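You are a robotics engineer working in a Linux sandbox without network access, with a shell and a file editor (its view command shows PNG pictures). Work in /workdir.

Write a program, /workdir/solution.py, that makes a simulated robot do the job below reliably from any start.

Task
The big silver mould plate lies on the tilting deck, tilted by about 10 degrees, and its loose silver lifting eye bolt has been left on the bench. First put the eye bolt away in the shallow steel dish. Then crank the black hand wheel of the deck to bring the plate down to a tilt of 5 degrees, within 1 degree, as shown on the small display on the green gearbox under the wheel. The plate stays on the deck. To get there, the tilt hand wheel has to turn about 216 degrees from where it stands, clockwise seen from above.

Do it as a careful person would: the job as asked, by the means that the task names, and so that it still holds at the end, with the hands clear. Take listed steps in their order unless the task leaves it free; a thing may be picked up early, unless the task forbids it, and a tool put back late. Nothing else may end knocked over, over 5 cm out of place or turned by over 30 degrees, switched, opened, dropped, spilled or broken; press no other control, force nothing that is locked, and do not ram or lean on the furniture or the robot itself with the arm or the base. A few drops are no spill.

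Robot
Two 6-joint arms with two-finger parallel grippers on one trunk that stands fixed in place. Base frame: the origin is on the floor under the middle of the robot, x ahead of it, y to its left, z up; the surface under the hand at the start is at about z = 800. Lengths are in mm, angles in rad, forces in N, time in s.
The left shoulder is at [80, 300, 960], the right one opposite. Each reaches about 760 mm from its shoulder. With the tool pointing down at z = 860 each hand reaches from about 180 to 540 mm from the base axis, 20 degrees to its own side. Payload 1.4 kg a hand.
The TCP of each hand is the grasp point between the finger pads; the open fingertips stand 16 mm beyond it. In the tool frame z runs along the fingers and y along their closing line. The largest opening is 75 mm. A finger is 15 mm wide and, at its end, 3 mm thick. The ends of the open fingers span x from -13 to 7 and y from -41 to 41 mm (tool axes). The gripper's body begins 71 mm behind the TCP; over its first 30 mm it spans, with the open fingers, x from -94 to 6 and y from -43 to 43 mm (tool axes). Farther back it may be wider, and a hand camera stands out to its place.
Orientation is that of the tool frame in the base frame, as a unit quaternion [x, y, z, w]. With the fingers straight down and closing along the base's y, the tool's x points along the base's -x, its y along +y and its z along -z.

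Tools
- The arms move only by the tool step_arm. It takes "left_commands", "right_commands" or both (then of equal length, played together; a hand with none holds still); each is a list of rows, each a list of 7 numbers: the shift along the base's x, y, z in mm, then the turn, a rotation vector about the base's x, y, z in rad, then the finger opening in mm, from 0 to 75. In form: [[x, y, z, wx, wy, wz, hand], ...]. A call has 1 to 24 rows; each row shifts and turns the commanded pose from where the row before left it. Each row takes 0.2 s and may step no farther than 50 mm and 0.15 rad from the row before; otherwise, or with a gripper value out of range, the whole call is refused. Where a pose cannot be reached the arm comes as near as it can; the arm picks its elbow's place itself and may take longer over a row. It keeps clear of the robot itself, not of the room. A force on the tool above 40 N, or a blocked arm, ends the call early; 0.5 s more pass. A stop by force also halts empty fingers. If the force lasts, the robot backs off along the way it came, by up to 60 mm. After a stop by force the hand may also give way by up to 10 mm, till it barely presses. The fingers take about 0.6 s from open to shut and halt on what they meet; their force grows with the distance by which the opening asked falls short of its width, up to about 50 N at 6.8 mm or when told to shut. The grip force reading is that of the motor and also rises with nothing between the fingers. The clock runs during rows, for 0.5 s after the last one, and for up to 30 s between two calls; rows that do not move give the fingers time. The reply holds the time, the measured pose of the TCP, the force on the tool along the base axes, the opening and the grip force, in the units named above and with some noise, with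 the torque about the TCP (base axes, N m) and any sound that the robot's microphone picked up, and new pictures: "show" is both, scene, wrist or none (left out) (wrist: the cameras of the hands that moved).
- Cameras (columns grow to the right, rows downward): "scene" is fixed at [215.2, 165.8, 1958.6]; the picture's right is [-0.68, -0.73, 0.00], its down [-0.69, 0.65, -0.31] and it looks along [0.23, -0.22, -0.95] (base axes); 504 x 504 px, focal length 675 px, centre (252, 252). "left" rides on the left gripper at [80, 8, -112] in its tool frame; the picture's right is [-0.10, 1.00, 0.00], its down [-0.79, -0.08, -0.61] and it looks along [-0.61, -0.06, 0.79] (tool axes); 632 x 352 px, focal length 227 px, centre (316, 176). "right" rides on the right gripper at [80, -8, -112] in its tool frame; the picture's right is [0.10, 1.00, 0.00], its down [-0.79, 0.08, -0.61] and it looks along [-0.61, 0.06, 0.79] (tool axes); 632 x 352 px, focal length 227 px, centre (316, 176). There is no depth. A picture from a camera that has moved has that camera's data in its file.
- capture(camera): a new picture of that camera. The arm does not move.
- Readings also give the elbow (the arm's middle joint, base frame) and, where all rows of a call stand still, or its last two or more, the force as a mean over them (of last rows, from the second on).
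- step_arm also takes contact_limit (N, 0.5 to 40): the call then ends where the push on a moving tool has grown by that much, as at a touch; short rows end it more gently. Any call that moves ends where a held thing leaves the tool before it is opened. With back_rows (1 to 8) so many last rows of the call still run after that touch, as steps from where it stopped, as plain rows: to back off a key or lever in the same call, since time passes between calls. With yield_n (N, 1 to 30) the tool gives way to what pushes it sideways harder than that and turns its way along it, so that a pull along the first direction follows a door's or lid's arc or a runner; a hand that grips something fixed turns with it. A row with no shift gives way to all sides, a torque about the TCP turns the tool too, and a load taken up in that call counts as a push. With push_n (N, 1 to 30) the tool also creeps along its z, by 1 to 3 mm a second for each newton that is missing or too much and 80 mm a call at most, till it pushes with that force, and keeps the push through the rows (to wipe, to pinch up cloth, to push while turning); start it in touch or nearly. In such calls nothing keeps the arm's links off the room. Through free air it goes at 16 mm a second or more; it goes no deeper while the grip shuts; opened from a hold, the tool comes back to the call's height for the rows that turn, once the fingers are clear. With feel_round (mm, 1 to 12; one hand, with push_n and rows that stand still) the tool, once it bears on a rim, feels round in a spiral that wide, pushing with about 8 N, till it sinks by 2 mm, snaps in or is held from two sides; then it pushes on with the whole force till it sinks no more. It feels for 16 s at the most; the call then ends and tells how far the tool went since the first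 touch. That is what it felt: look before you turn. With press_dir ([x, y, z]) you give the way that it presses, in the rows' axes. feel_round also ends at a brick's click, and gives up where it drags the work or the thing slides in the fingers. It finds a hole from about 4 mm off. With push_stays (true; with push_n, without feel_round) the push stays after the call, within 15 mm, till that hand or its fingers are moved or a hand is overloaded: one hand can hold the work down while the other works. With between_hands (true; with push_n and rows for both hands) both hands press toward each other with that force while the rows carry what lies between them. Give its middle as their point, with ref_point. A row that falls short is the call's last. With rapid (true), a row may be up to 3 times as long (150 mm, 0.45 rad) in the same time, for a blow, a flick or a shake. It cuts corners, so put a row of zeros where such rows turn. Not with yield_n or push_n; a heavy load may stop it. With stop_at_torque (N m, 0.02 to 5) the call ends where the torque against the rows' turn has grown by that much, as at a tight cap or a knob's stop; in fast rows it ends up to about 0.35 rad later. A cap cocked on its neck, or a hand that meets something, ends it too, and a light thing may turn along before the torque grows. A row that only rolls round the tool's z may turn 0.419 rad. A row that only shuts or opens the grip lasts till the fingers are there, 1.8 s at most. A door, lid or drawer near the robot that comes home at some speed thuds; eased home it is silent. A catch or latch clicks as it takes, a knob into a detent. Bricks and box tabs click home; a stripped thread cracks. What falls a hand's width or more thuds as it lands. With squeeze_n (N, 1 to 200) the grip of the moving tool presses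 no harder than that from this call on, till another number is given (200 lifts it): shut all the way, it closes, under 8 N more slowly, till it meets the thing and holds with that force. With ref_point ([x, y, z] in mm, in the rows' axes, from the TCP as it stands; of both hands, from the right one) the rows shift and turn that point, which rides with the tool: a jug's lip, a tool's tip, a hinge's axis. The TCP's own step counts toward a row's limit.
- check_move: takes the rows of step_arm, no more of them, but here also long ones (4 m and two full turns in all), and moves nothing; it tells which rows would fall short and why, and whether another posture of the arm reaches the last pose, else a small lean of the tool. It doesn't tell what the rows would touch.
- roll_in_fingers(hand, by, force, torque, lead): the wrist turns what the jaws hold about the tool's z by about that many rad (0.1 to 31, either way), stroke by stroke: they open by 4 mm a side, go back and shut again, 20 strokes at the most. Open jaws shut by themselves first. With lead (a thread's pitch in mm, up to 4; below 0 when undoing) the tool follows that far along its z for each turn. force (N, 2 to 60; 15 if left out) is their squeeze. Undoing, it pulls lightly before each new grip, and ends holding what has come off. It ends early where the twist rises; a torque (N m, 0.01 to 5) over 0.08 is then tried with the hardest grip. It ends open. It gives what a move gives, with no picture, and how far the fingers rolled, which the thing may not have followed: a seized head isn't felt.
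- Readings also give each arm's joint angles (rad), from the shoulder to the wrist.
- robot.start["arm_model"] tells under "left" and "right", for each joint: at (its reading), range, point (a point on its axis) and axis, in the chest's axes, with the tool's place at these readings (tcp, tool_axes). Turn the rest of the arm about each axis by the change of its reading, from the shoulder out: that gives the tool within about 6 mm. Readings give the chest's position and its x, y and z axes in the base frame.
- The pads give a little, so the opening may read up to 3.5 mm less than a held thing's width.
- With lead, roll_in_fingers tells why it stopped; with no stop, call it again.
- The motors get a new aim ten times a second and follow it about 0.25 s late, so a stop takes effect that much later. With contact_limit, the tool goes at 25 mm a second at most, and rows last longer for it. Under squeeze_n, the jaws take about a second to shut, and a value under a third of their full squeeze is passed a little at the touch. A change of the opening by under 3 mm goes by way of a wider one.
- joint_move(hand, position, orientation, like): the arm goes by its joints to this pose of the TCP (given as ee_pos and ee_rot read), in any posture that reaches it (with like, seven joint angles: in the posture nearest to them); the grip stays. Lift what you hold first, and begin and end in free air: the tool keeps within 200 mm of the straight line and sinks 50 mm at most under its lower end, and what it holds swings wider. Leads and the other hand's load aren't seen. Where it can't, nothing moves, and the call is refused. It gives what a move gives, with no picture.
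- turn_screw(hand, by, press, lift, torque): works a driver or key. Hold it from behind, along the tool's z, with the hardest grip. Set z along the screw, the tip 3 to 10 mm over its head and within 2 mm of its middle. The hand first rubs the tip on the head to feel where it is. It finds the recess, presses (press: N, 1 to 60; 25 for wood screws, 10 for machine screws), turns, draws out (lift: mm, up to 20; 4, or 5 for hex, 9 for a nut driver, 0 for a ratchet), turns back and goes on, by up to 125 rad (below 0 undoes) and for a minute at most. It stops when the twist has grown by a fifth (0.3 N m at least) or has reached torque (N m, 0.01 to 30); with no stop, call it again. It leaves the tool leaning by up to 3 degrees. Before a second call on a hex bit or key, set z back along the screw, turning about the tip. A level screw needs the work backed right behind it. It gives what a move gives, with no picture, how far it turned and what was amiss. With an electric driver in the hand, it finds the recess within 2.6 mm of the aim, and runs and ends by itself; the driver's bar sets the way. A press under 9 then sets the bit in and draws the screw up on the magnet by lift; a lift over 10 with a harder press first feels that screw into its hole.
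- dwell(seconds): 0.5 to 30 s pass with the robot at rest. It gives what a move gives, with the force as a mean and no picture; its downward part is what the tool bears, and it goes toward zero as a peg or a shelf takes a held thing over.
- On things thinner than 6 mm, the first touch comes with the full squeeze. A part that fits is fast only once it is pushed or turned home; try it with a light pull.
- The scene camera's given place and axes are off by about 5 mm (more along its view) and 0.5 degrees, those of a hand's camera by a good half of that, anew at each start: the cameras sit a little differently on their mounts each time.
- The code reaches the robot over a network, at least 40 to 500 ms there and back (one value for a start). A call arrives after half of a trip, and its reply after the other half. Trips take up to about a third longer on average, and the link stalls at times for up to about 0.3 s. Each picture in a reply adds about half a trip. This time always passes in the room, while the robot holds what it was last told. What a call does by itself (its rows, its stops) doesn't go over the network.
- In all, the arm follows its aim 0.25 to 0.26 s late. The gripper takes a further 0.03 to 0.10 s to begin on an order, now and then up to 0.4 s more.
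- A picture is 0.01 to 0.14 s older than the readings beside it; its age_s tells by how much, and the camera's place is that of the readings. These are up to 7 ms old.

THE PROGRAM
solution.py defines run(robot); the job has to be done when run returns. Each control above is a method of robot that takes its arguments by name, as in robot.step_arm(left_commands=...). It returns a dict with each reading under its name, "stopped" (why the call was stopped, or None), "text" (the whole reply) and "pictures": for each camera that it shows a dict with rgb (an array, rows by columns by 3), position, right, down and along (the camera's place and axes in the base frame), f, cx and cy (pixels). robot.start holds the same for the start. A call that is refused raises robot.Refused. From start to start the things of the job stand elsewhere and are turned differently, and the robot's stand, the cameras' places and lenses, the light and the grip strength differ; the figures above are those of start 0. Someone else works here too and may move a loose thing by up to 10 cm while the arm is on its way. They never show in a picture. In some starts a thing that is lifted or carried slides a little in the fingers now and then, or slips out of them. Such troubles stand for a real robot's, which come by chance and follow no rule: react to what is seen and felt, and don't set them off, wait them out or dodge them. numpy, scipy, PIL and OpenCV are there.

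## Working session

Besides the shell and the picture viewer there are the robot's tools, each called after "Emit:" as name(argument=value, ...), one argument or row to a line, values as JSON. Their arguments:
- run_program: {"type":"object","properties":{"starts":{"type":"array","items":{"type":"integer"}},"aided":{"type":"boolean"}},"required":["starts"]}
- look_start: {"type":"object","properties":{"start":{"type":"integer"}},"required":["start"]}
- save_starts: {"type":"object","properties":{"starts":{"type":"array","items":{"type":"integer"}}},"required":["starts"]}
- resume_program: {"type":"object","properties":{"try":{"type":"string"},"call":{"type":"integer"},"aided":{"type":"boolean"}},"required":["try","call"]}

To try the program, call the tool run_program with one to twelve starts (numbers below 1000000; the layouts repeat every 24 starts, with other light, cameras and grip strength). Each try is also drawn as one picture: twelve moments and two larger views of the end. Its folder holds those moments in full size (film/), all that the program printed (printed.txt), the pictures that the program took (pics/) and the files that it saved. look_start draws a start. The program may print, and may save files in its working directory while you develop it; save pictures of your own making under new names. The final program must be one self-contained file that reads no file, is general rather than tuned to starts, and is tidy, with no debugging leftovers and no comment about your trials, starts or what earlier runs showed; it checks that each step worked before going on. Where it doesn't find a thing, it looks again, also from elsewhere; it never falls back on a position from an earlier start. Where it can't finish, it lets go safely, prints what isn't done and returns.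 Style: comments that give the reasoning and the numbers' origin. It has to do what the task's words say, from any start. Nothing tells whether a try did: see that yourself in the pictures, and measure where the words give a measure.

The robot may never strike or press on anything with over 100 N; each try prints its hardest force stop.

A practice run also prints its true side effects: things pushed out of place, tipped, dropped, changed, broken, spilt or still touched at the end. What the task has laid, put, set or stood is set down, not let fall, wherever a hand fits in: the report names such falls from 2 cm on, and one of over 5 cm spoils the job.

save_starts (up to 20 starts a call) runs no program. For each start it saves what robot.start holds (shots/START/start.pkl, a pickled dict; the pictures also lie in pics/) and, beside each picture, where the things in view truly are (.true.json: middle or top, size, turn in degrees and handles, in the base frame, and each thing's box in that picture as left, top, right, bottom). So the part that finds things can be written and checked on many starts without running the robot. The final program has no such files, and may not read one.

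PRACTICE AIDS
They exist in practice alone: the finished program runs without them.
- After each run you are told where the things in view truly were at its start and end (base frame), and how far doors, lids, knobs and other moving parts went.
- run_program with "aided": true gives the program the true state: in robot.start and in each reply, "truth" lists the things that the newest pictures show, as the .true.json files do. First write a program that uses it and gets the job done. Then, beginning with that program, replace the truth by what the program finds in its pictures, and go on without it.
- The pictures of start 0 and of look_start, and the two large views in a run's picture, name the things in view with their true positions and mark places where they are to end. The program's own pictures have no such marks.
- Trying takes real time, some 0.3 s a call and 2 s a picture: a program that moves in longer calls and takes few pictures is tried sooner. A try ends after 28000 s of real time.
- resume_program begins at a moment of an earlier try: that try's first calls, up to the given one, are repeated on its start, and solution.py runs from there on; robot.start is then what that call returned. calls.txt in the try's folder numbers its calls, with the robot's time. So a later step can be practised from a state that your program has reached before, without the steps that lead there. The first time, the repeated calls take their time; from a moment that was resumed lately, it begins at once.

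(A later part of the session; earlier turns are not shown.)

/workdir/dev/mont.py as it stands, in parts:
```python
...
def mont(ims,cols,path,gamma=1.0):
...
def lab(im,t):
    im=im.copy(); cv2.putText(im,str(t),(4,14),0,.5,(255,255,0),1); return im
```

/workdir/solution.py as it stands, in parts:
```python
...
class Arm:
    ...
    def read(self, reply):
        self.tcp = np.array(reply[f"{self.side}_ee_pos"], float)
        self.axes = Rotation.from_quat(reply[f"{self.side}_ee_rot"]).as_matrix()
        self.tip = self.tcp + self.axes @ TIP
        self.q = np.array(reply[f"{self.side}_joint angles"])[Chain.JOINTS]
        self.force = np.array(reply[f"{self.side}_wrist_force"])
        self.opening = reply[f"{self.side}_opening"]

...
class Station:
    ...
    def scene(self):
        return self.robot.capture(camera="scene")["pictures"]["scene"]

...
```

Emit:
run_program(
  starts=[2012,2013,2014,2015,2016,2017,2018,2019,2020,2021,2022,2023],
)

```text
start 2012: the program ran to its end; ended at 150 s after 114 calls; force stops 0; side effects: none; picture: runs/045_start2012/film.png
truly, at the start (base frame, mm): eye bolt middle [281.0, -106.0, 804.0], turned 118.0 degrees; steel parts dish middle [429.0, -69.0, 821.0], turned -161.0 degrees; tilt hand wheel middle [596.0, 5.0, 1021.0], turned to 455.7 degrees (shut 0.0, open 2160.0)
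truly, at the end (base frame, mm): eye bolt middle [422.0, -78.0, 818.0], turned 98.0 degrees; steel parts dish middle [429.0, -69.0, 821.0], turned -160.0 degrees; tilt hand wheel middle [599.0, 24.0, 1021.0], turned to 245.3 degrees (shut 0.0, open 2160.0)
truly, parts that move: tilt hand wheel turns from 0 (shut) to 2160 (open) degrees: 455.7 at the start, 245.3 to 455.7 on the way, 245.3 at the end
The right arm stopped in row 5 (right hand): the held thing left the tool; the commanded pose is now the measured one.
The eye bolt lies in the dish.
The display shows 5.1 degrees.

start 2013: the program ran to its end; ended at 134 s after 95 calls; force stops 0; side effects: none; picture: runs/045_start2013/film.png
truly, at the start (base frame, mm): eye bolt middle [353.0, 28.0, 804.0], turned -156.0 degrees; steel parts dish middle [362.0, -132.0, 821.0], turned -50.0 degrees; tilt hand wheel middle [546.0, 105.0, 1021.0], turned to 455.7 degrees (shut 0.0, open 2160.0)
truly, at the end (base frame, mm): eye bolt middle [361.0, -131.0, 818.0], turned -150.0 degrees; steel parts dish middle [362.0, -132.0, 821.0], turned -50.0 degrees; tilt hand wheel middle [550.0, 124.0, 1021.0], turned to 239.5 degrees (shut 0.0, open 2160.0)
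truly, parts that move: tilt hand wheel turns from 0 (shut) to 2160 (open) degrees: 455.7 at the start, 239.5 to 455.7 on the way, 239.5 at the end
The eye bolt lies in the dish.
The display shows 5.0 degrees.

start 2014: the program ran to its end; ended at 173 s after 123 calls; force stops 0; side effects: none; picture: runs/045_start2014/film.png
truly, at the start (base frame, mm): eye bolt middle [340.0, -45.0, 804.0], turned -140.0 degrees; steel parts dish middle [548.0, -304.0, 821.0], turned 81.0 degrees; tilt hand wheel middle [646.0, 5.0, 1021.0], turned to 455.7 degrees (shut 0.0, open 2160.0)
truly, at the end (base frame, mm): eye bolt middle [553.0, -312.0, 818.0], turned -159.0 degrees; steel parts dish middle [548.0, -304.0, 821.0], turned 81.0 degrees; tilt hand wheel middle [650.0, 24.0, 1021.0], turned to 237.4 degrees (shut 0.0, open 2160.0)
truly, parts that move: tilt hand wheel turns from 0 (shut) to 2160 (open) degrees: 455.7 at the start, 237.4 to 455.7 on the way, 237.4 at the end
The eye bolt lies in the dish.
The display shows 4.9 degrees.

start 2015: the program ran to its end; ended at 159 s after 94 calls; force stops 0; side effects: none; picture: runs/045_start2015/film.png
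truly, at the start (base frame, mm): eye bolt middle [330.0, -16.0, 804.0], turned -118.0 degrees; steel parts dish middle [522.0, -225.0, 821.0], turned 142.0 degrees; tilt hand wheel middle [546.0, 105.0, 1021.0], turned to 455.7 degrees (shut 0.0, open 2160.0)
truly, at the end (base frame, mm): eye bolt middle [519.0, -233.0, 818.0], turned -127.0 degrees; steel parts dish middle [522.0, -225.0, 821.0], turned 142.0 degrees; tilt hand wheel middle [550.0, 124.0, 1021.0], turned to 238.4 degrees (shut 0.0, open 2160.0)
truly, parts that move: tilt hand wheel turns from 0 (shut) to 2160 (open) degrees: 455.7 at the start, 238.4 to 455.7 on the way, 238.4 at the end
The eye bolt lies in the dish.
The display shows 5.0 degrees.

start 2016: the program ran to its end; ended at 123 s after 95 calls; force stops 0; side effects: none; picture: runs/045_start2016/film.png
truly, at the start (base frame, mm): eye bolt middle [334.0, -109.0, 804.0], turned -83.0 degrees; steel parts dish middle [587.0, -233.0, 821.0], turned -14.0 degrees; tilt hand wheel middle [546.0, 55.0, 1021.0], turned to 455.7 degrees (shut 0.0, open 2160.0); tilting deck middle [769.0, 530.0, 889.0], turned to 9.5 degrees (shut 0.0, open 45.0)
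truly, at the end (base frame, mm): eye bolt middle [592.0, -229.0, 818.0], turned -128.0 degrees; steel parts dish middle [587.0, -233.0, 821.0], turned -14.0 degrees; tilt hand wheel middle [550.0, 74.0, 1021.0], turned to 237.4 degrees (shut 0.0, open 2160.0)
truly, parts that move: tilt hand wheel turns from 0 (shut) to 2160 (open) degrees: 455.7 at the start, 237.4 to 455.7 on the way, 237.4 at the end; tilting deck turns from 0 (shut) to 45 (open) degrees: 9.5 at the start, 9.5 to 9.5 on the way, 9.5 at the end
The eye bolt lies in the dish.
The display shows 4.9 degrees.

start 2017: the program ran to its end; ended at 202 s after 152 calls; force stops 0; side effects: none; picture: runs/045_start2017/film.png
truly, at the start (base frame, mm): eye bolt middle [459.0, -53.0, 804.0], turned 143.0 degrees; steel parts dish middle [564.0, -268.0, 821.0], turned -161.0 degrees; tilt hand wheel middle [596.0, 55.0, 1021.0], turned to 455.7 degrees (shut 0.0, open 2160.0)
truly, at the end (base frame, mm): eye bolt middle [556.0, -269.0, 818.0], turned -173.0 degrees; steel parts dish middle [564.0, -268.0, 821.0], turned -160.0 degrees; tilt hand wheel middle [600.0, 74.0, 1021.0], turned to 240.7 degrees (shut 0.0, open 2160.0)
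truly, parts that move: tilt hand wheel turns from 0 (shut) to 2160 (open) degrees: 455.7 at the start, 240.7 to 455.7 on the way, 240.7 at the end
The right arm stopped in row 3 (right hand): the held thing left the tool; the commanded pose is now the measured one.
The eye bolt lies in the dish.
The display shows 5.0 degrees.

start 2018: the program ran to its end; ended at 148 s after 101 calls; force stops 0; side effects: none; picture: runs/045_start2018/film.png
truly, at the start (base frame, mm): eye bolt middle [326.0, -104.0, 804.0], turned 1.0 degrees; steel parts dish middle [556.0, -65.0, 821.0], turned 79.0 degrees; tilt hand wheel middle [596.0, 55.0, 1021.0], turned to 455.7 degrees (shut 0.0, open 2160.0)
truly, at the end (base frame, mm): eye bolt middle [564.0, -78.0, 818.0], turned 18.0 degrees; steel parts dish middle [556.0, -65.0, 821.0], turned 79.0 degrees; tilt hand wheel middle [600.0, 74.0, 1021.0], turned to 242.4 degrees (shut 0.0, open 2160.0)
truly, parts that move: tilt hand wheel turns from 0 (shut) to 2160 (open) degrees: 455.7 at the start, 242.4 to 455.7 on the way, 242.4 at the end
The eye bolt lies in the dish.
The display shows 5.1 degrees.

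start 2019: the program ran to its end; ended at 126 s after 96 calls; force stops 0; side effects: none; picture: runs/045_start2019/film.png
truly, at the start (base frame, mm): eye bolt middle [273.0, 19.0, 804.0], turned 146.0 degrees; steel parts dish middle [573.0, -127.0, 821.0], turned 78.0 degrees; tilt hand wheel middle [546.0, 105.0, 1021.0], turned to 455.7 degrees (shut 0.0, open 2160.0)
truly, at the end (base frame, mm): eye bolt middle [584.0, -124.0, 818.0], turned 180.0 degrees; steel parts dish middle [573.0, -127.0, 821.0], turned 78.0 degrees; tilt hand wheel middle [550.0, 124.0, 1021.0], turned to 240.3 degrees (shut 0.0, open 2160.0)
truly, parts that move: tilt hand wheel turns from 0 (shut) to 2160 (open) degrees: 455.7 at the start, 240.3 to 455.7 on the way, 240.3 at the end
The eye bolt lies in the dish.
The display shows 5.0 degrees.

start 2020: the program ran to its end; ended at 127 s after 93 calls; force stops 0; side effects: none; picture: runs/045_start2020/film.png
truly, at the start (base frame, mm): eye bolt middle [329.0, -8.0, 804.0], turned 30.0 degrees; steel parts dish middle [396.0, -162.0, 821.0], turned -86.0 degrees; tilt hand wheel middle [546.0, 55.0, 1021.0], turned to 455.7 degrees (shut 0.0, open 2160.0); tilting deck middle [769.0, 530.0, 889.0], turned to 9.5 degrees (shut 0.0, open 45.0)
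truly, at the end (base frame, mm): eye bolt middle [395.0, -157.0, 818.0], turned 19.0 degrees; steel parts dish middle [396.0, -162.0, 821.0], turned -86.0 degrees; tilt hand wheel middle [549.0, 74.0, 1021.0], turned to 247.2 degrees (shut 0.0, open 2160.0)
truly, parts that move: tilt hand wheel turns from 0 (shut) to 2160 (open) degrees: 455.7 at the start, 247.2 to 455.7 on the way, 247.2 at the end; tilting deck turns from 0 (shut) to 45 (open) degrees: 9.5 at the start, 9.5 to 9.5 on the way, 9.5 at the end
The eye bolt lies in the dish.
The display shows 5.2 degrees.

start 2021: the program ran to its end; ended at 153 s after 109 calls; force stops 0; side effects: none; picture: runs/045_start2021/film.png
truly, at the start (base frame, mm): eye bolt middle [266.0, 21.0, 804.0], turned -127.0 degrees; steel parts dish middle [438.0, -22.0, 821.0], turned -13.0 degrees; tilt hand wheel middle [546.0, 105.0, 1021.0], turned to 455.7 degrees (shut 0.0, open 2160.0)
truly, at the end (base frame, mm): eye bolt middle [435.0, -26.0, 818.0], turned -144.0 degrees; steel parts dish middle [438.0, -22.0, 821.0], turned -13.0 degrees; tilt hand wheel middle [550.0, 124.0, 1021.0], turned to 242.0 degrees (shut 0.0, open 2160.0)
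truly, parts that move: tilt hand wheel turns from 0 (shut) to 2160 (open) degrees: 455.7 at the start, 242 to 455.7 on the way, 242 at the end
The eye bolt lies in the dish.
The display shows 5.0 degrees.

start 2022: the program ran to its end; ended at 182 s after 117 calls; force stops 0; side effects: none; picture: runs/045_start2022/film.png
truly, at the start (base frame, mm): eye bolt middle [282.0, -63.0, 804.0], turned -4.0 degrees; steel parts dish middle [425.0, -65.0, 821.0], turned 95.0 degrees; tilt hand wheel middle [596.0, 55.0, 1021.0], turned to 455.7 degrees (shut 0.0, open 2160.0)
truly, at the end (base frame, mm): eye bolt middle [442.0, -53.0, 818.0], turned 15.0 degrees; steel parts dish middle [426.0, -63.0, 821.0], turned 93.0 degrees; tilt hand wheel middle [600.0, 74.0, 1021.0], turned to 241.1 degrees (shut 0.0, open 2160.0)
truly, parts that move: tilt hand wheel turns from 0 (shut) to 2160 (open) degrees: 455.7 at the start, 241.1 to 455.7 on the way, 241.1 at the end
The eye bolt lies in the dish.
The display shows 5.0 degrees.

start 2023: the program ran to its end; ended at 133 s after 95 calls; force stops 0; side effects: none; picture: runs/045_start2023/film.png
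truly, at the start (base frame, mm): eye bolt middle [354.0, -32.0, 804.0], turned -74.0 degrees; steel parts dish middle [534.0, -201.0, 821.0], turned 120.0 degrees; tilt hand wheel middle [596.0, 55.0, 1021.0], turned to 455.7 degrees (shut 0.0, open 2160.0)
truly, at the end (base frame, mm): eye bolt middle [535.0, -209.0, 818.0], turned -100.0 degrees; steel parts dish middle [534.0, -201.0, 821.0], turned 120.0 degrees; tilt hand wheel middle [600.0, 74.0, 1021.0], turned to 239.6 degrees (shut 0.0, open 2160.0)
truly, parts that move: tilt hand wheel turns from 0 (shut) to 2160 (open) degrees: 455.7 at the start, 239.6 to 455.7 on the way, 239.6 at the end
The eye bolt lies in the dish.
The display shows 5.0 degrees.
```

```bash
cd /workdir && cat dev/mont.py; ls runs/044_start2003 runs/044_start2003/pics; head -c 6000 runs/044_start2003/calls.txt
```

```text
import pickle,sys,numpy as np,cv2
from PIL import Image
def mont(ims,cols,path,gamma=1.0):
    h=max(i.shape[0] for i in ims); w=max(i.shape[1] for i in ims)
    rows=(len(ims)+cols-1)//cols
    o=np.zeros((rows*h,cols*w,3),'u1')
    for k,i in enumerate(ims):
        if i.ndim==2: i=np.dstack([i]*3)
        o[k//cols*h:k//cols*h+i.shape[0],k%cols*w:k%cols*w+i.shape[1]]=i
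    if gamma!=1: o=((o/255.)**gamma*255).astype('u1')
    Image.fromarray(o).save(path)
def lab(im,t):
    im=im.copy(); cv2.putText(im,str(t),(4,14),0,.5,(255,255,0),1); return im
runs/044_start2003:
calls.txt
film
film.png
pics
printed.txt
solution.py

runs/044_start2003/pics:
000_left.json
000_left.png
000_right.json
000_right.png
000_scene.json
000_scene.png
003_scene.json
003_scene.png
004_scene.json
004_scene.png
007_right.json
007_right.png
010_right.json
010_right.png
025_right.json
025_right.png
033_scene.json
033_scene.png
040_right.json
040_right.png
046_right.json
046_right.png
055_right.json
055_right.png
070_right.json
070_right.png
077_scene.json
077_scene.png
082_right.json
082_right.png
084_right.json
084_right.png
100_right.json
100_right.png
107_right.json
107_right.png
109_right.json
109_right.png
113_right.json
113_right.png
137_scene.json
137_scene.png
138_scene.json
138_scene.png
140_left.json
140_left.png
143_left.json
143_left.png
145_left.json
145_left.png
154_scene.json
154_scene.png
156_left.json
156_left.png
160_left.json
160_left.png
168_scene.json
168_scene.png
170_left.json
170_left.png
172_left.json
172_left.png
181_scene.json
181_scene.png
183_left.json
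183_left.png
185_scene.json
185_scene.png
1 1.7 s step_arm
2 3.6 s step_arm
3 4.0 s capture
4 4.7 s capture
5 6.0 s check_move
6 8.9 s step_arm
7 9.3 s capture
8 11.7 s step_arm
9 12.0 s capture
10 13.8 s step_arm
11 14.9 s step_arm
12 15.9 s step_arm
13 17.0 s step_arm
14 18.1 s step_arm
15 19.1 s step_arm
16 20.2 s step_arm
17 21.2 s step_arm
18 22.3 s step_arm
19 23.4 s step_arm
20 24.4 s step_arm
21 25.5 s step_arm
22 25.9 s capture
23 28.2 s step_arm
24 30.1 s step_arm
25 31.7 s step_arm
26 33.0 s step_arm
27 36.1 s step_arm
28 36.4 s capture
29 37.6 s check_move
30 38.0 s check_move
31 38.4 s check_move
32 38.8 s check_move
33 41.7 s step_arm
34 42.0 s capture
35 44.6 s step_arm
36 45.7 s step_arm
37 46.8 s step_arm
38 47.8 s step_arm
39 48.2 s capture
40 50.0 s step_arm
41 51.1 s step_arm
42 52.1 s step_arm
43 53.2 s step_arm
44 54.3 s step_arm
45 55.3 s step_arm
46 56.4 s step_arm
47 56.7 s capture
48 58.7 s step_arm
49 59.8 s step_arm
50 60.9 s step_arm
51 61.9 s step_arm
52 63.0 s step_arm
53 64.0 s step_arm
54 65.1 s step_arm
55 66.2 s step_arm
56 67.2 s step_arm
57 68.3 s step_arm
58 69.4 s step_arm
59 69.7 s capture
60 72.2 s step_arm
61 73.8 s step_arm
62 75.5 s step_arm
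63 77.0 s step_arm
64 80.1 s step_arm
65 80.4 s capture
66 81.8 s check_move
67 82.1 s check_move
68 85.5 s step_arm
69 85.9 s capture
70 88.3 s step_arm
71 88.6 s capture
72 90.4 s step_arm
73 91.5 s step_arm
74 92.5 s step_arm
75 93.6 s step_arm
76 94.7 s step_arm
77 95.7 s step_arm
78 96.8 s step_arm
79 97.8 s step_arm
80 98.9 s step_arm
81 100.0 s step_arm
82 101.0 s step_arm
83 102.1 s step_arm
84 102.4 s capture
85 104.8 s step_arm
86 106.5 s step_arm
87 107.6 s step_arm
88 109.0 s step_arm
89 110.5 s step_arm
90 110.8 s capture
91 112.5 s step_arm
92 112.8 s capture
93 114.4 s step_arm
94 115.6 s step_arm
95 115.9 s capture
96 117.5 s step_arm
97 118.6 s step_arm
98 119.6 s step_arm
99 120.7 s step_arm
100 122.0 s step_arm
101 123.0 s step_arm
102 124.1 s step_arm
103 125.1 s step_arm
104 126.2 s step_arm
105 127.3 s step_arm
106 128.3 s step_arm
107 129.4 s step_arm
108 130.4 s step_arm
109 131.5 s step_arm
110 132.6 s step_arm
111 133.7 s step_arm
112 134.7 s step_arm
113 136.4 s step_arm
114 138.2 s step_arm
115 141.5 s step_arm
116 141.9 s capture
117 143.2 s capture
118 146.8 s step_arm
119 147.2 s capture
120 151.9 s step_arm
121 152.3 s capture
122 155.8 s step_arm
123 156.2 s capture
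124 159.4 s step_arm
125 161.3 s step_arm
126 166.8 s step_arm
127 167.9 s step_arm
128 170.6 s step_arm
129 172.0 s step_arm
130 172.4 s capture
131 177.8 s step_arm
132 178.2 s capture
133 181.5 s step_arm
134 182.6 s step_arm
135 182.9 s capture
136 186.1 s step_arm
137 188.0 s step_arm
138 192.7 s step_arm
139 193.7 s step_arm
140 195.6 s step_arm
141 197.0 s step_arm
142 197.4 s capture
143 201.9 s step_arm
144 202.3 s capture
145 205.7 s step_arm
146 206.0 s capture
147 209.1 s step_arm
148 211.2 s step_arm
149 216.1 s step_arm
150 217.1 s step_arm
151 219.4 s step_arm
152 221.1 s step_arm
153 221.4 s capture
154 224.2 s step_arm
155 224.6 s capture
156 228.8 s step_arm
157 229.2 s capture
```

```bash
cd /workdir && cat > dev/check_final.py <<'E'
import glob,os,sys,json,numpy as np,cv2
sys.path.insert(0,'dev')
from PIL import Image
from mont import mont,lab
runs=sorted(glob.glob('runs/044_start*')+glob.glob('runs/045_start*'))
disp=[];scene=[]
for r in runs:
    s=r.split('start')[1]
    pics=sorted(os.path.basename(p) for p in glob.glob(r+'/pics/*.png') if not os.path.basename(p).startswith('000'))
    seq=''.join(p.split('_')[1][0].upper() if 'scene' in p else p.split('_')[1][0] for p in pics)
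    print(s,seq, '|', open(r+'/printed.txt').read().replace('\n',' / ')[:200])
    l=[p for p in pics if 'left' in p][-1]; sc=[p for p in pics if 'scene' in p][-1]
    im=np.array(Image.open(f'{r}/pics/{l}').convert('RGB'))
    disp.append(lab(im[40:260,170:470],s))
    im=np.array(Image.open(f'{r}/pics/{sc}').convert('RGB'))
    scene.append(lab(cv2.resize(im[60:440,40:420],(330,330)),s))
mont(disp,6,'view/final_displays.png')
mont(scene[:12],4,'view/final_scenes_a.png',0.8)
mont(scene[12:],4,'view/final_scenes_b.png',0.8)
E
python3 dev/check_final.py; cmp solution.py runs/045_start2023/solution.py && echo same
```

```text
2000 SSrrrrrSSlllSllSllSlS | The eye bolt lies in the dish. / The display shows 5.0 degrees. / 
2001 SSrrrrrrSSlllSllSllSlS | The eye bolt lies in the dish. / The display shows 5.0 degrees. / 
2002 SSrrrrrSSlllSllSllSllSSlS | The eye bolt lies in the dish. / The display shows 4.9 degrees. / 
2003 SSrrrSrrrrSrrrrrrSSlllSllSllSlS | The eye bolt lies in the dish. / The display shows 5.0 degrees. / 
2004 SSrrrrrSSlrrSrrSrrSSllSlS | The eye bolt lies in the dish. / The display shows 5.0 degrees. / 
2005 SSrrrrrSSlrrSrrSrrSllSlS | The eye bolt lies in the dish. / The display shows 5.0 degrees. / 
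2006 SSrrrrrSSlllSllSllSlS | The eye bolt lies in the dish. / The display shows 5.0 degrees. / 
2007 SSrrrrrSSlllSllSllSllSlS | The eye bolt lies in the dish. / The display shows 5.0 degrees. / 
2008 SSrrrSrrrrSSlllSllSllSllSSlS | The eye bolt lies in the dish. / The display shows 5.0 degrees. / 
2009 SSrrrrSSlllSllSllSSlS | The eye bolt lies in the dish. / The display shows 5.0 degrees. / 
2010 SSrrrrrSSlllSllSrrSSlS | The eye bolt lies in the dish. / The display shows 5.0 degrees. / 
2011 SSrrrrSSlllSllSllSllSSlS | The eye bolt lies in the dish. / The display shows 5.0 degrees. / 
2012 SSrrrrrrSrrrrSSlllSllSllSlS | The right arm stopped in row 5 (right hand): the held thing left the tool; the commanded pose is now the measured one. / The eye bolt lies in the dish. / The display shows 5.1 degrees. / 
2013 SSrrrrrSSlllSllSllSlS | The eye bolt lies in the dish. / The display shows 5.0 degrees. / 
2014 SSrrrrrSSlrrSrrSllSllSlS | The eye bolt lies in the dish. / The display shows 4.9 degrees. / 
2015 SSrrrrrSSlllSllSllSlS | The eye bolt lies in the dish. / The display shows 5.0 degrees. / 
2016 SSrrrrrrSSlllSllSllSlS | The eye bolt lies in the dish. / The display shows 4.9 degrees. / 
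2017 SSrrrrrSrrrSrrrrrSSlllSllSllSlS | The right arm stopped in row 3 (right hand): the held thing left the tool; the commanded pose is now the measured one. / The eye bolt lies in the dish. / The display shows 5.0 degrees. / 
2018 SSrrrrrrrSSlllSllSllSlS | The eye bolt lies in the dish. / The display shows 5.1 degrees. / 
2019 SSrrrrrSSlllSllSllSlS | The eye bolt lies in the dish. / The display shows 5.0 degrees. / 
2020 SSrrrrrSSlllSllSllSlS | The eye bolt lies in the dish. / The display shows 5.2 degrees. / 
2021 SSrrrrrrSSlllSllSllSlS | The eye bolt lies in the dish. / The display shows 5.0 degrees. / 
2022 SSrrrSrrrrrrSSlllSllSllSlS | The eye bolt lies in the dish. / The display shows 5.0 degrees. / 
2023 SSrrrrrSSlllSllSllSlS | The eye bolt lies in the dish. / The display shows 5.0 degrees. / 
same
```

View /workdir/view/final_displays.png

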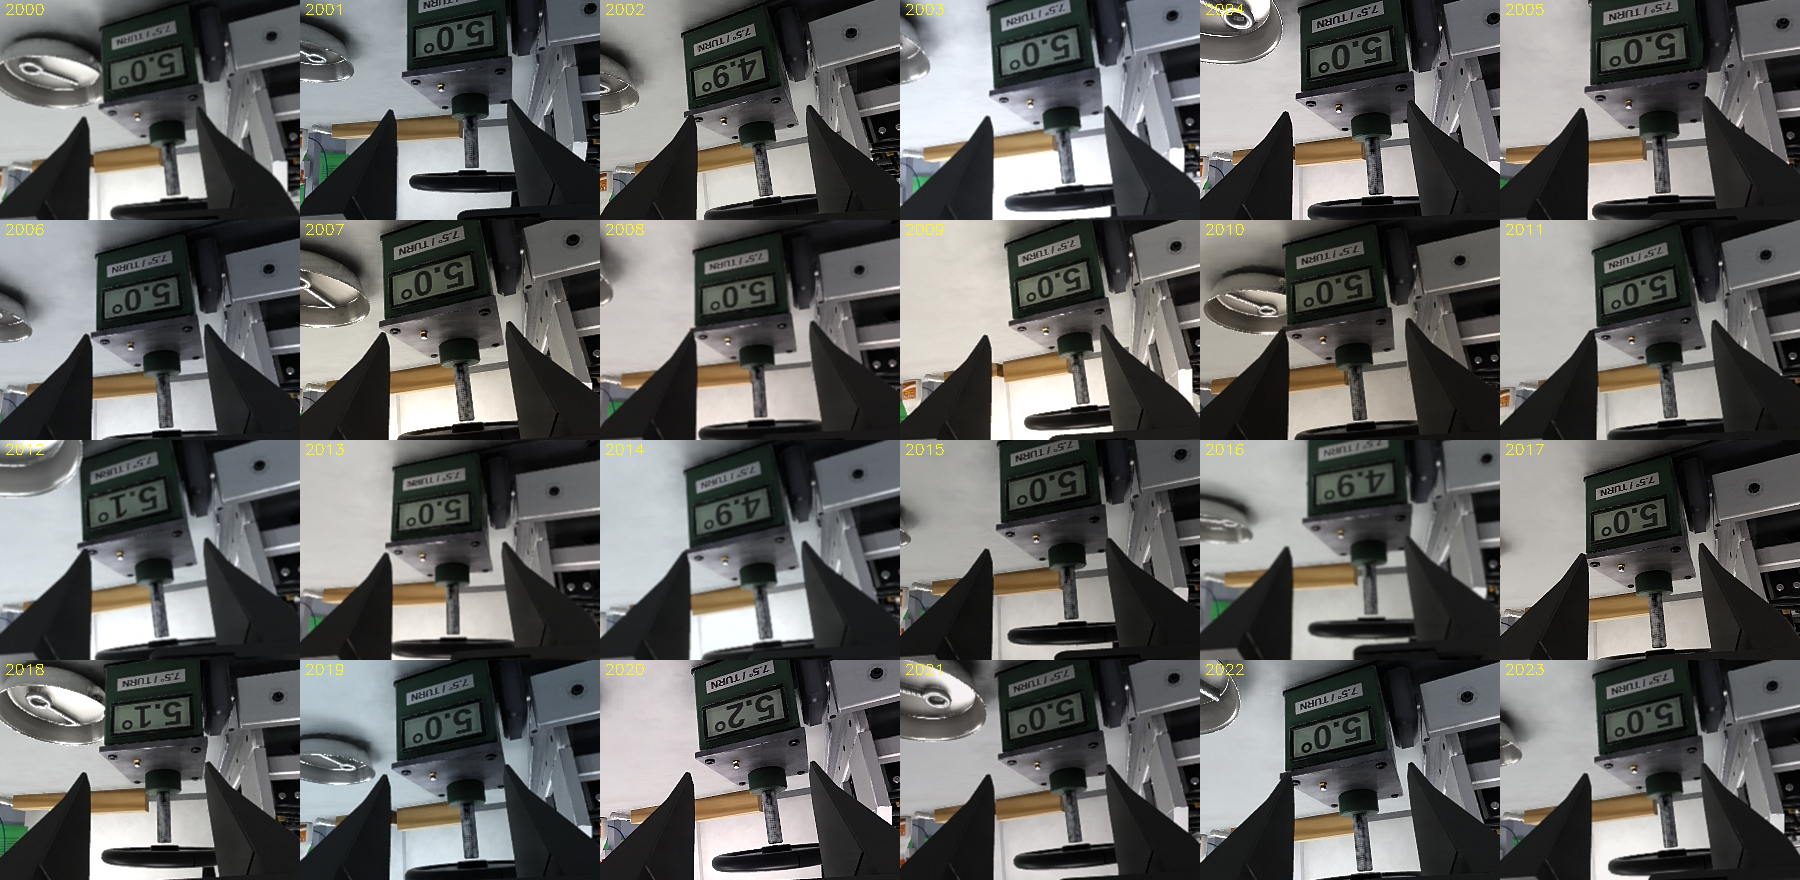

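View /workdir/view/final_scenes_a.png

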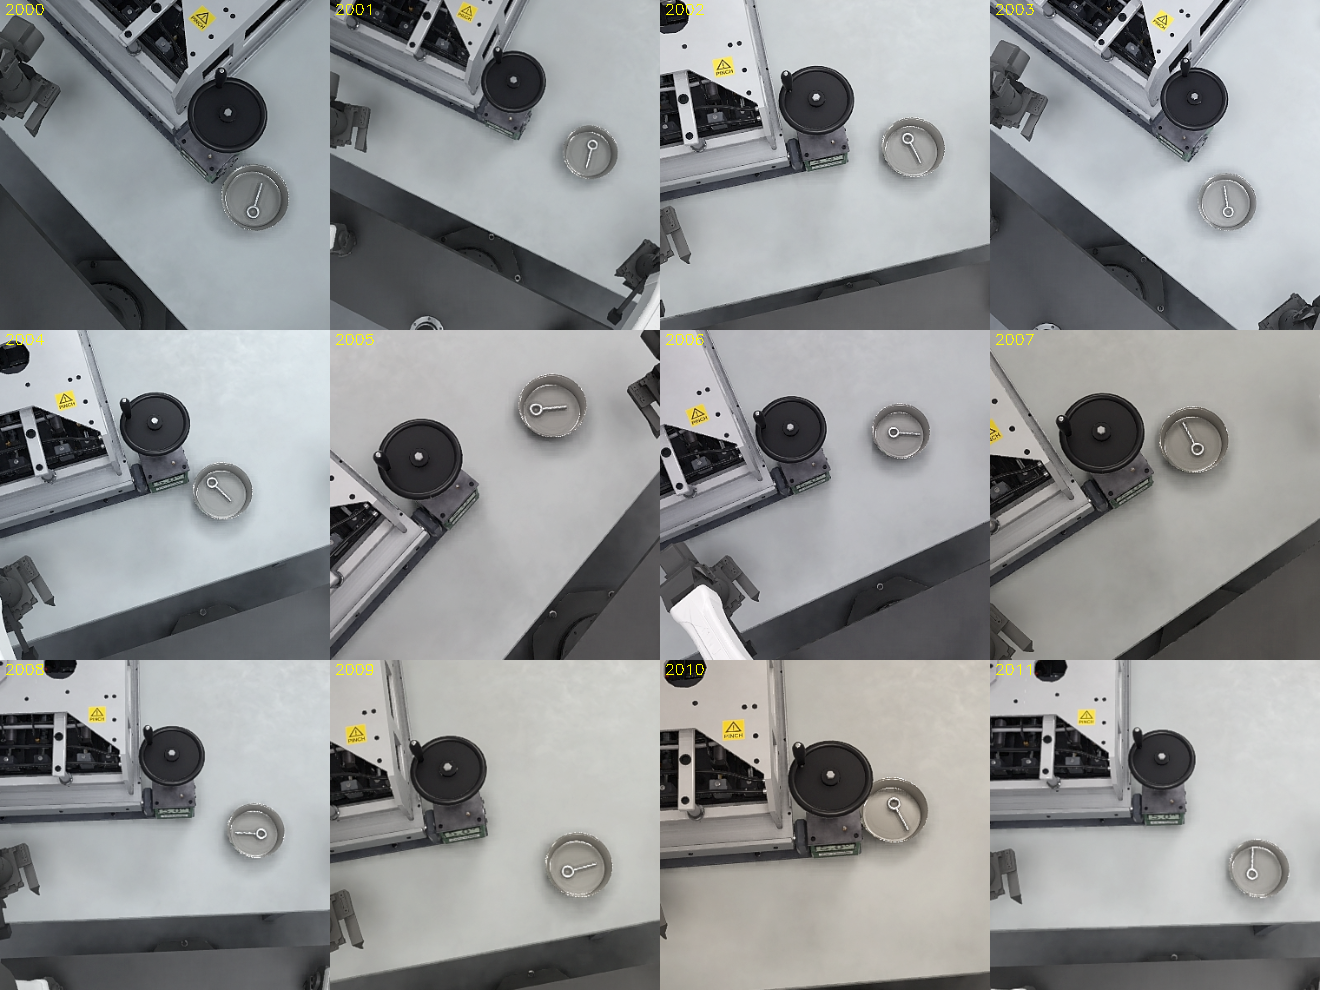

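View /workdir/view/final_scenes_b.png

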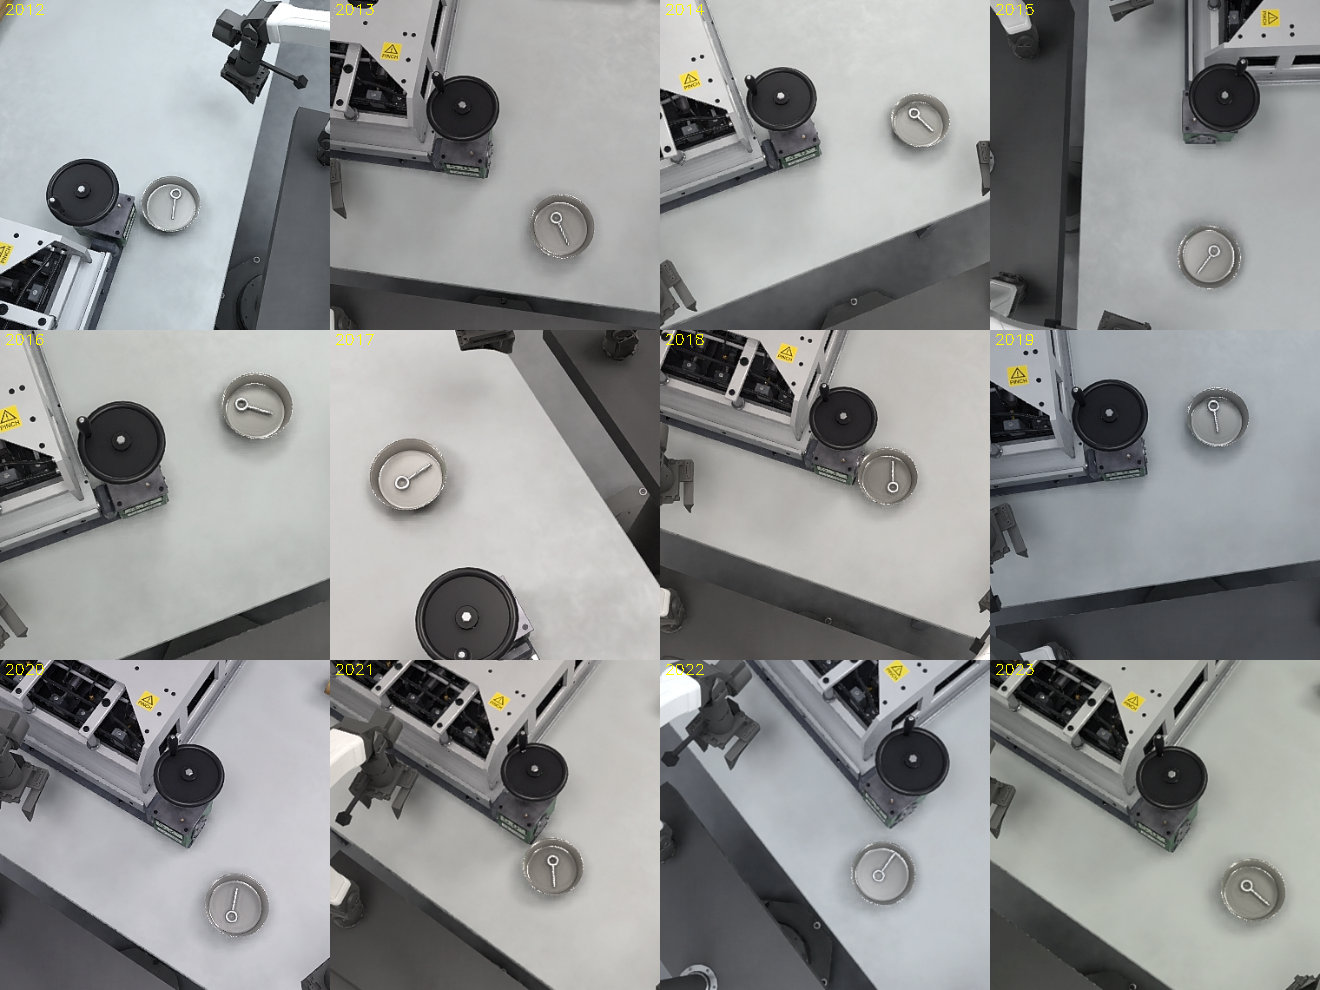

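```bash
cd /workdir && cat > dev/check_repicks.py <<'E'
import glob,os,sys,json,numpy as np,cv2
sys.path.insert(0,'dev')
from PIL import Image
from mont import mont,lab
for r,name in ((['044_start2003','044_start2008'],'a'),(['045_start2012','045_start2022'],'b'),(['045_start2017'],'c')):
    ims=[]
    for run in r:
        d='runs/'+run
        pics=sorted(os.path.basename(p) for p in glob.glob(d+'/pics/*.png') if not os.path.basename(p).startswith('000'))
        first_left=[i for i,p in enumerate(pics) if 'left' in p][0]
        for p in pics[1:first_left-1]:
            im=np.array(Image.open(f'{d}/pics/{p}').convert('RGB'))
            im=cv2.resize(im[40:440,40:440],(290,290)) if 'scene' in p else cv2.resize(im[0:352,140:492],(290,290))
            ims.append(lab(im,run[-4:]+' '+p[:5]))
    mont(ims,6,f'view/repick_{name}.png',0.85)
E
python3 dev/check_repicks.py; for r in 044_start2008 045_start2012 045_start2017 045_start2022; do echo $r; awk '{printf "%s:%s%s ", $1,$2,substr($4,1,2)}' runs/$r/calls.txt | cut -c1-1500; echo; done
```

```text
044_start2008
1:1.7st 2:3.5st 3:3.8ca 4:4.4ca 5:5.6ch 6:10.4st 7:10.7ca 8:12.7st 9:13.7st 10:13.9ca 11:15.5st 12:16.4st 13:17.4st 14:18.5st 15:19.5st 16:20.5st 17:21.5st 18:22.4st 19:22.7ca 20:25.1st 21:27.0st 22:28.0st 23:29.0st 24:30.4st 25:32.5st 26:33.7st 27:38.2st 28:38.5ca 29:39.6ch 30:44.2st 31:44.5ca 32:46.6st 33:47.6st 34:47.9ca 35:49.6st 36:50.6st 37:51.6st 38:52.6st 39:53.6st 40:54.5st 41:55.6st 42:55.8ca 43:58.0st 44:59.6st 45:60.6st 46:61.9st 47:63.4st 48:64.8st 49:65.1ca 50:66.6st 51:67.6st 52:68.6st 53:69.6st 54:70.6st 55:71.6st 56:72.8st 57:73.8st 58:74.8st 59:75.8st 60:76.8st 61:77.8st 62:78.8st 63:79.9st 64:81.9st 65:83.7st 66:87.8st 67:88.1ca 68:89.2ca 69:93.0st 70:93.3ca 71:97.5st 72:97.8ca 73:101.2st 74:102.2st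 75:102.5ca 76:105.7st 77:106.8st 78:108.6st 79:114.0st 80:115.1st 81:117.3st 82:118.9st 83:119.2ca 84:125.0st 85:125.3ca 86:128.6st 87:129.0ca 88:132.3st 89:134.2st 90:138.4st 91:139.4st 92:141.0st 93:142.4st 94:142.8ca 95:147.8st 96:148.1ca 97:151.8st 98:152.1ca 99:155.2st 100:157.0st 101:161.6st 102:162.6st 103:164.4st 104:165.8st 105:166.1ca 106:169.2st 107:169.5ca 108:173.2st 109:174.2st 110:174.5ca 111:177.6st 112:179.4st 113:181.6st 114:182.7st 115:184.5st 116:185.9st 117:186.2ca 118:190.5st 119:190.8ca 120:194.5st 121:194.8ca 122:199.2st 123:199.4ca 

045_start2012
1:1.6st 2:3.2st 3:3.2ca 4:3.5ca 5:4.4ch 6:4.5ch 7:9.4st 8:9.5ca 9:11.4st 10:12.2st 11:12.3ca 12:14.7st 13:14.7ca 14:15.4ch 15:16.5st 16:16.5ca 17:18.5st 18:18.6ca 19:19.9st 20:20.9st 21:21.7st 22:22.5st 23:23.3st 24:24.0st 25:24.8st 26:25.6st 27:25.6ca 28:27.7st 29:29.8st 30:31.1st 31:32.1st 32:36.7st 33:36.8ca 34:37.4ch 35:37.6ch 36:42.3st 37:42.4ca 38:44.2st 39:45.0st 40:45.1ca 41:46.6st 42:47.3st 43:48.1st 44:48.9st 45:49.6st 46:50.4st 47:51.2st 48:51.3ca 49:53.2st 50:54.6st 51:55.4st 52:56.5st 53:57.7st 54:57.8ca 55:58.9st 56:59.7st 57:60.4st 58:61.2st 59:62.0st 60:62.8st 61:63.5st 62:64.3st 63:65.1st 64:65.8st 65:66.6st 66:67.4st 67:68.2st 68:68.9st 69:69.7st 70:71.5st 71:73.1st 72:77.3st 73:77.3ca 74:78.2ca 75:81.5st 76:81.6ca 77:85.7st 78:85.8ca 79:88.8st 80:89.6st 81:89.7ca 82:92.6st 83:94.1st 84:98.9st 85:99.7st 86:101.3st 87:102.7st 88:102.7ca 89:107.8st 90:107.9ca 91:111.0st 92:111.0ca 93:113.9st 94:115.5st 95:119.9st 96:120.7st 97:122.2st 98:123.6st 99:123.7ca 100:128.1st 101:128.2ca 102:130.9st 103:131.0ca 104:133.7st 105:135.3st 106:139.7st 107:140.4st 108:142.0st 109:143.4st 110:143.4ca 111:146.0st 112:146.1ca 113:150.1st 114:150.2ca 

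045_start2017
1:1.6st 2:3.4st 3:3.6ca 4:4.2ca 5:5.3ch 6:5.5ch 7:5.7ch 8:6.0ch 9:9.4st 10:9.7ca 11:12.0st 12:13.0st 13:13.9st 14:14.8st 15:15.0ca 16:15.8ch 17:17.2st 18:19.2st 19:19.4ca 20:21.3st 21:22.2st 22:23.2st 23:23.5ca 24:25.0st 25:25.9st 26:26.8st 27:27.7st 28:28.6st 29:29.5st 30:30.5st 31:31.4st 32:31.7ca 33:34.0st 34:35.6st 35:36.6st 36:38.2st 37:39.3st 38:42.1st 39:42.4ca 40:43.4ch 41:46.4st 42:46.6ca 43:48.7st 44:49.6st 45:49.9ca 46:51.4st 47:52.3st 48:53.2st 49:54.2st 50:55.1st 51:56.0st 52:56.9st 53:57.9st 54:58.1ca 55:60.8st 56:62.3st 57:63.2st 58:64.5st 59:65.7st 60:67.2st 61:68.3st 62:70.9st 63:71.1ca 64:72.2ch 65:74.8st 66:75.0ca 67:77.2st 68:77.4ca 69:79.0st 70:79.9st 71:80.8st 72:81.8st 73:82.7st 74:83.7st 75:84.5st 76:85.5st 77:85.7ca 78:87.9st 79:89.4st 80:90.3st 81:91.7st 82:93.0st 83:94.3st 84:95.7st 85:96.6st 86:96.8ca 87:98.2st 88:99.1st 89:99.3ca 90:100.7st 91:101.7st 92:102.6st 93:103.5st 94:104.5st 95:105.4st 96:106.3st 97:107.2st 98:108.2st 99:109.1st 100:110.0st 101:110.9st 102:111.8st 103:112.8st 104:113.7st 105:114.7st 106:115.6st 107:117.1st 108:118.8st 109:121.5st 110:121.8ca 111:122.8ca 112:126.2st 113:126.4ca 114:131.2st 115:131.4ca 116:134.5st 117:135.4st 118:135.6ca 119:138.7st 120:140.4st 121:145.7st 122:146.6st 123:148.3st 124:149.8st 125:150.1ca 126:155.2st 127:155.4ca 128:158.4st 129:159.3st 130:159.5ca 131:162.6st 132:164.3st 133:169.0st 134:170.0st 135:171.7st 136:173.1st 137:173.3ca 138:177.7st 139:177.9ca 140:180.8st 141:181.0ca 142:184.1st 143

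045_start2022
1:1.8st 2:3.8st 3:4.1ca 4:4.9ca 5:6.0ch 6:9.4st 7:9.9ca 8:12.3st 9:13.3st 10:13.7ca 11:15.6st 12:16.7st 13:17.8st 14:18.9st 15:20.0st 16:21.0st 17:22.1st 18:23.3st 19:24.3st 20:24.8ca 21:27.2st 22:29.1st 23:30.8st 24:32.1st 25:35.5st 26:35.8ca 27:37.0ch 28:37.4ch 29:37.9ch 30:41.0st 31:41.4ca 32:42.3ch 33:42.7ch 34:44.0st 35:44.5ca 36:46.9st 37:47.9st 38:48.3ca 39:50.1st 40:51.2st 41:52.3st 42:53.4st 43:54.5st 44:55.6st 45:56.6st 46:57.0ca 47:59.4st 48:61.1st 49:62.2st 50:63.4st 51:65.0st 52:66.5st 53:66.8ca 54:68.6st 55:69.0ca 56:70.5st 57:71.6st 58:72.7st 59:73.8st 60:74.9st 61:76.0st 62:77.1st 63:78.2st 64:79.3st 65:80.5st 66:81.6st 67:82.7st 68:83.9st 69:84.9st 70:86.0st 71:87.9st 72:89.8st 73:93.3st 74:93.6ca 75:94.9ca 76:98.5st 77:98.8ca 78:103.6st 79:104.0ca 80:106.8st 81:107.2ca 82:110.5st 83:112.4st 84:118.0st 85:119.2st 86:121.0st 87:122.5st 88:122.9ca 89:128.1st 90:128.5ca 91:131.8st 92:132.9st 93:134.0st 94:134.5ca 95:137.8st 96:138.9st 97:140.8st 98:145.5st 99:146.6st 100:148.6st 101:150.2st 102:150.6ca 103:155.2st 104:155.5ca 105:158.6st 106:159.0ca 107:162.2st 108:164.1st 109:169.0st 110:170.1st 111:172.0st 112:173.5st 113:173.9ca 114:176.7st 115:177.1ca 116:181.4st 117:181.8ca 
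```

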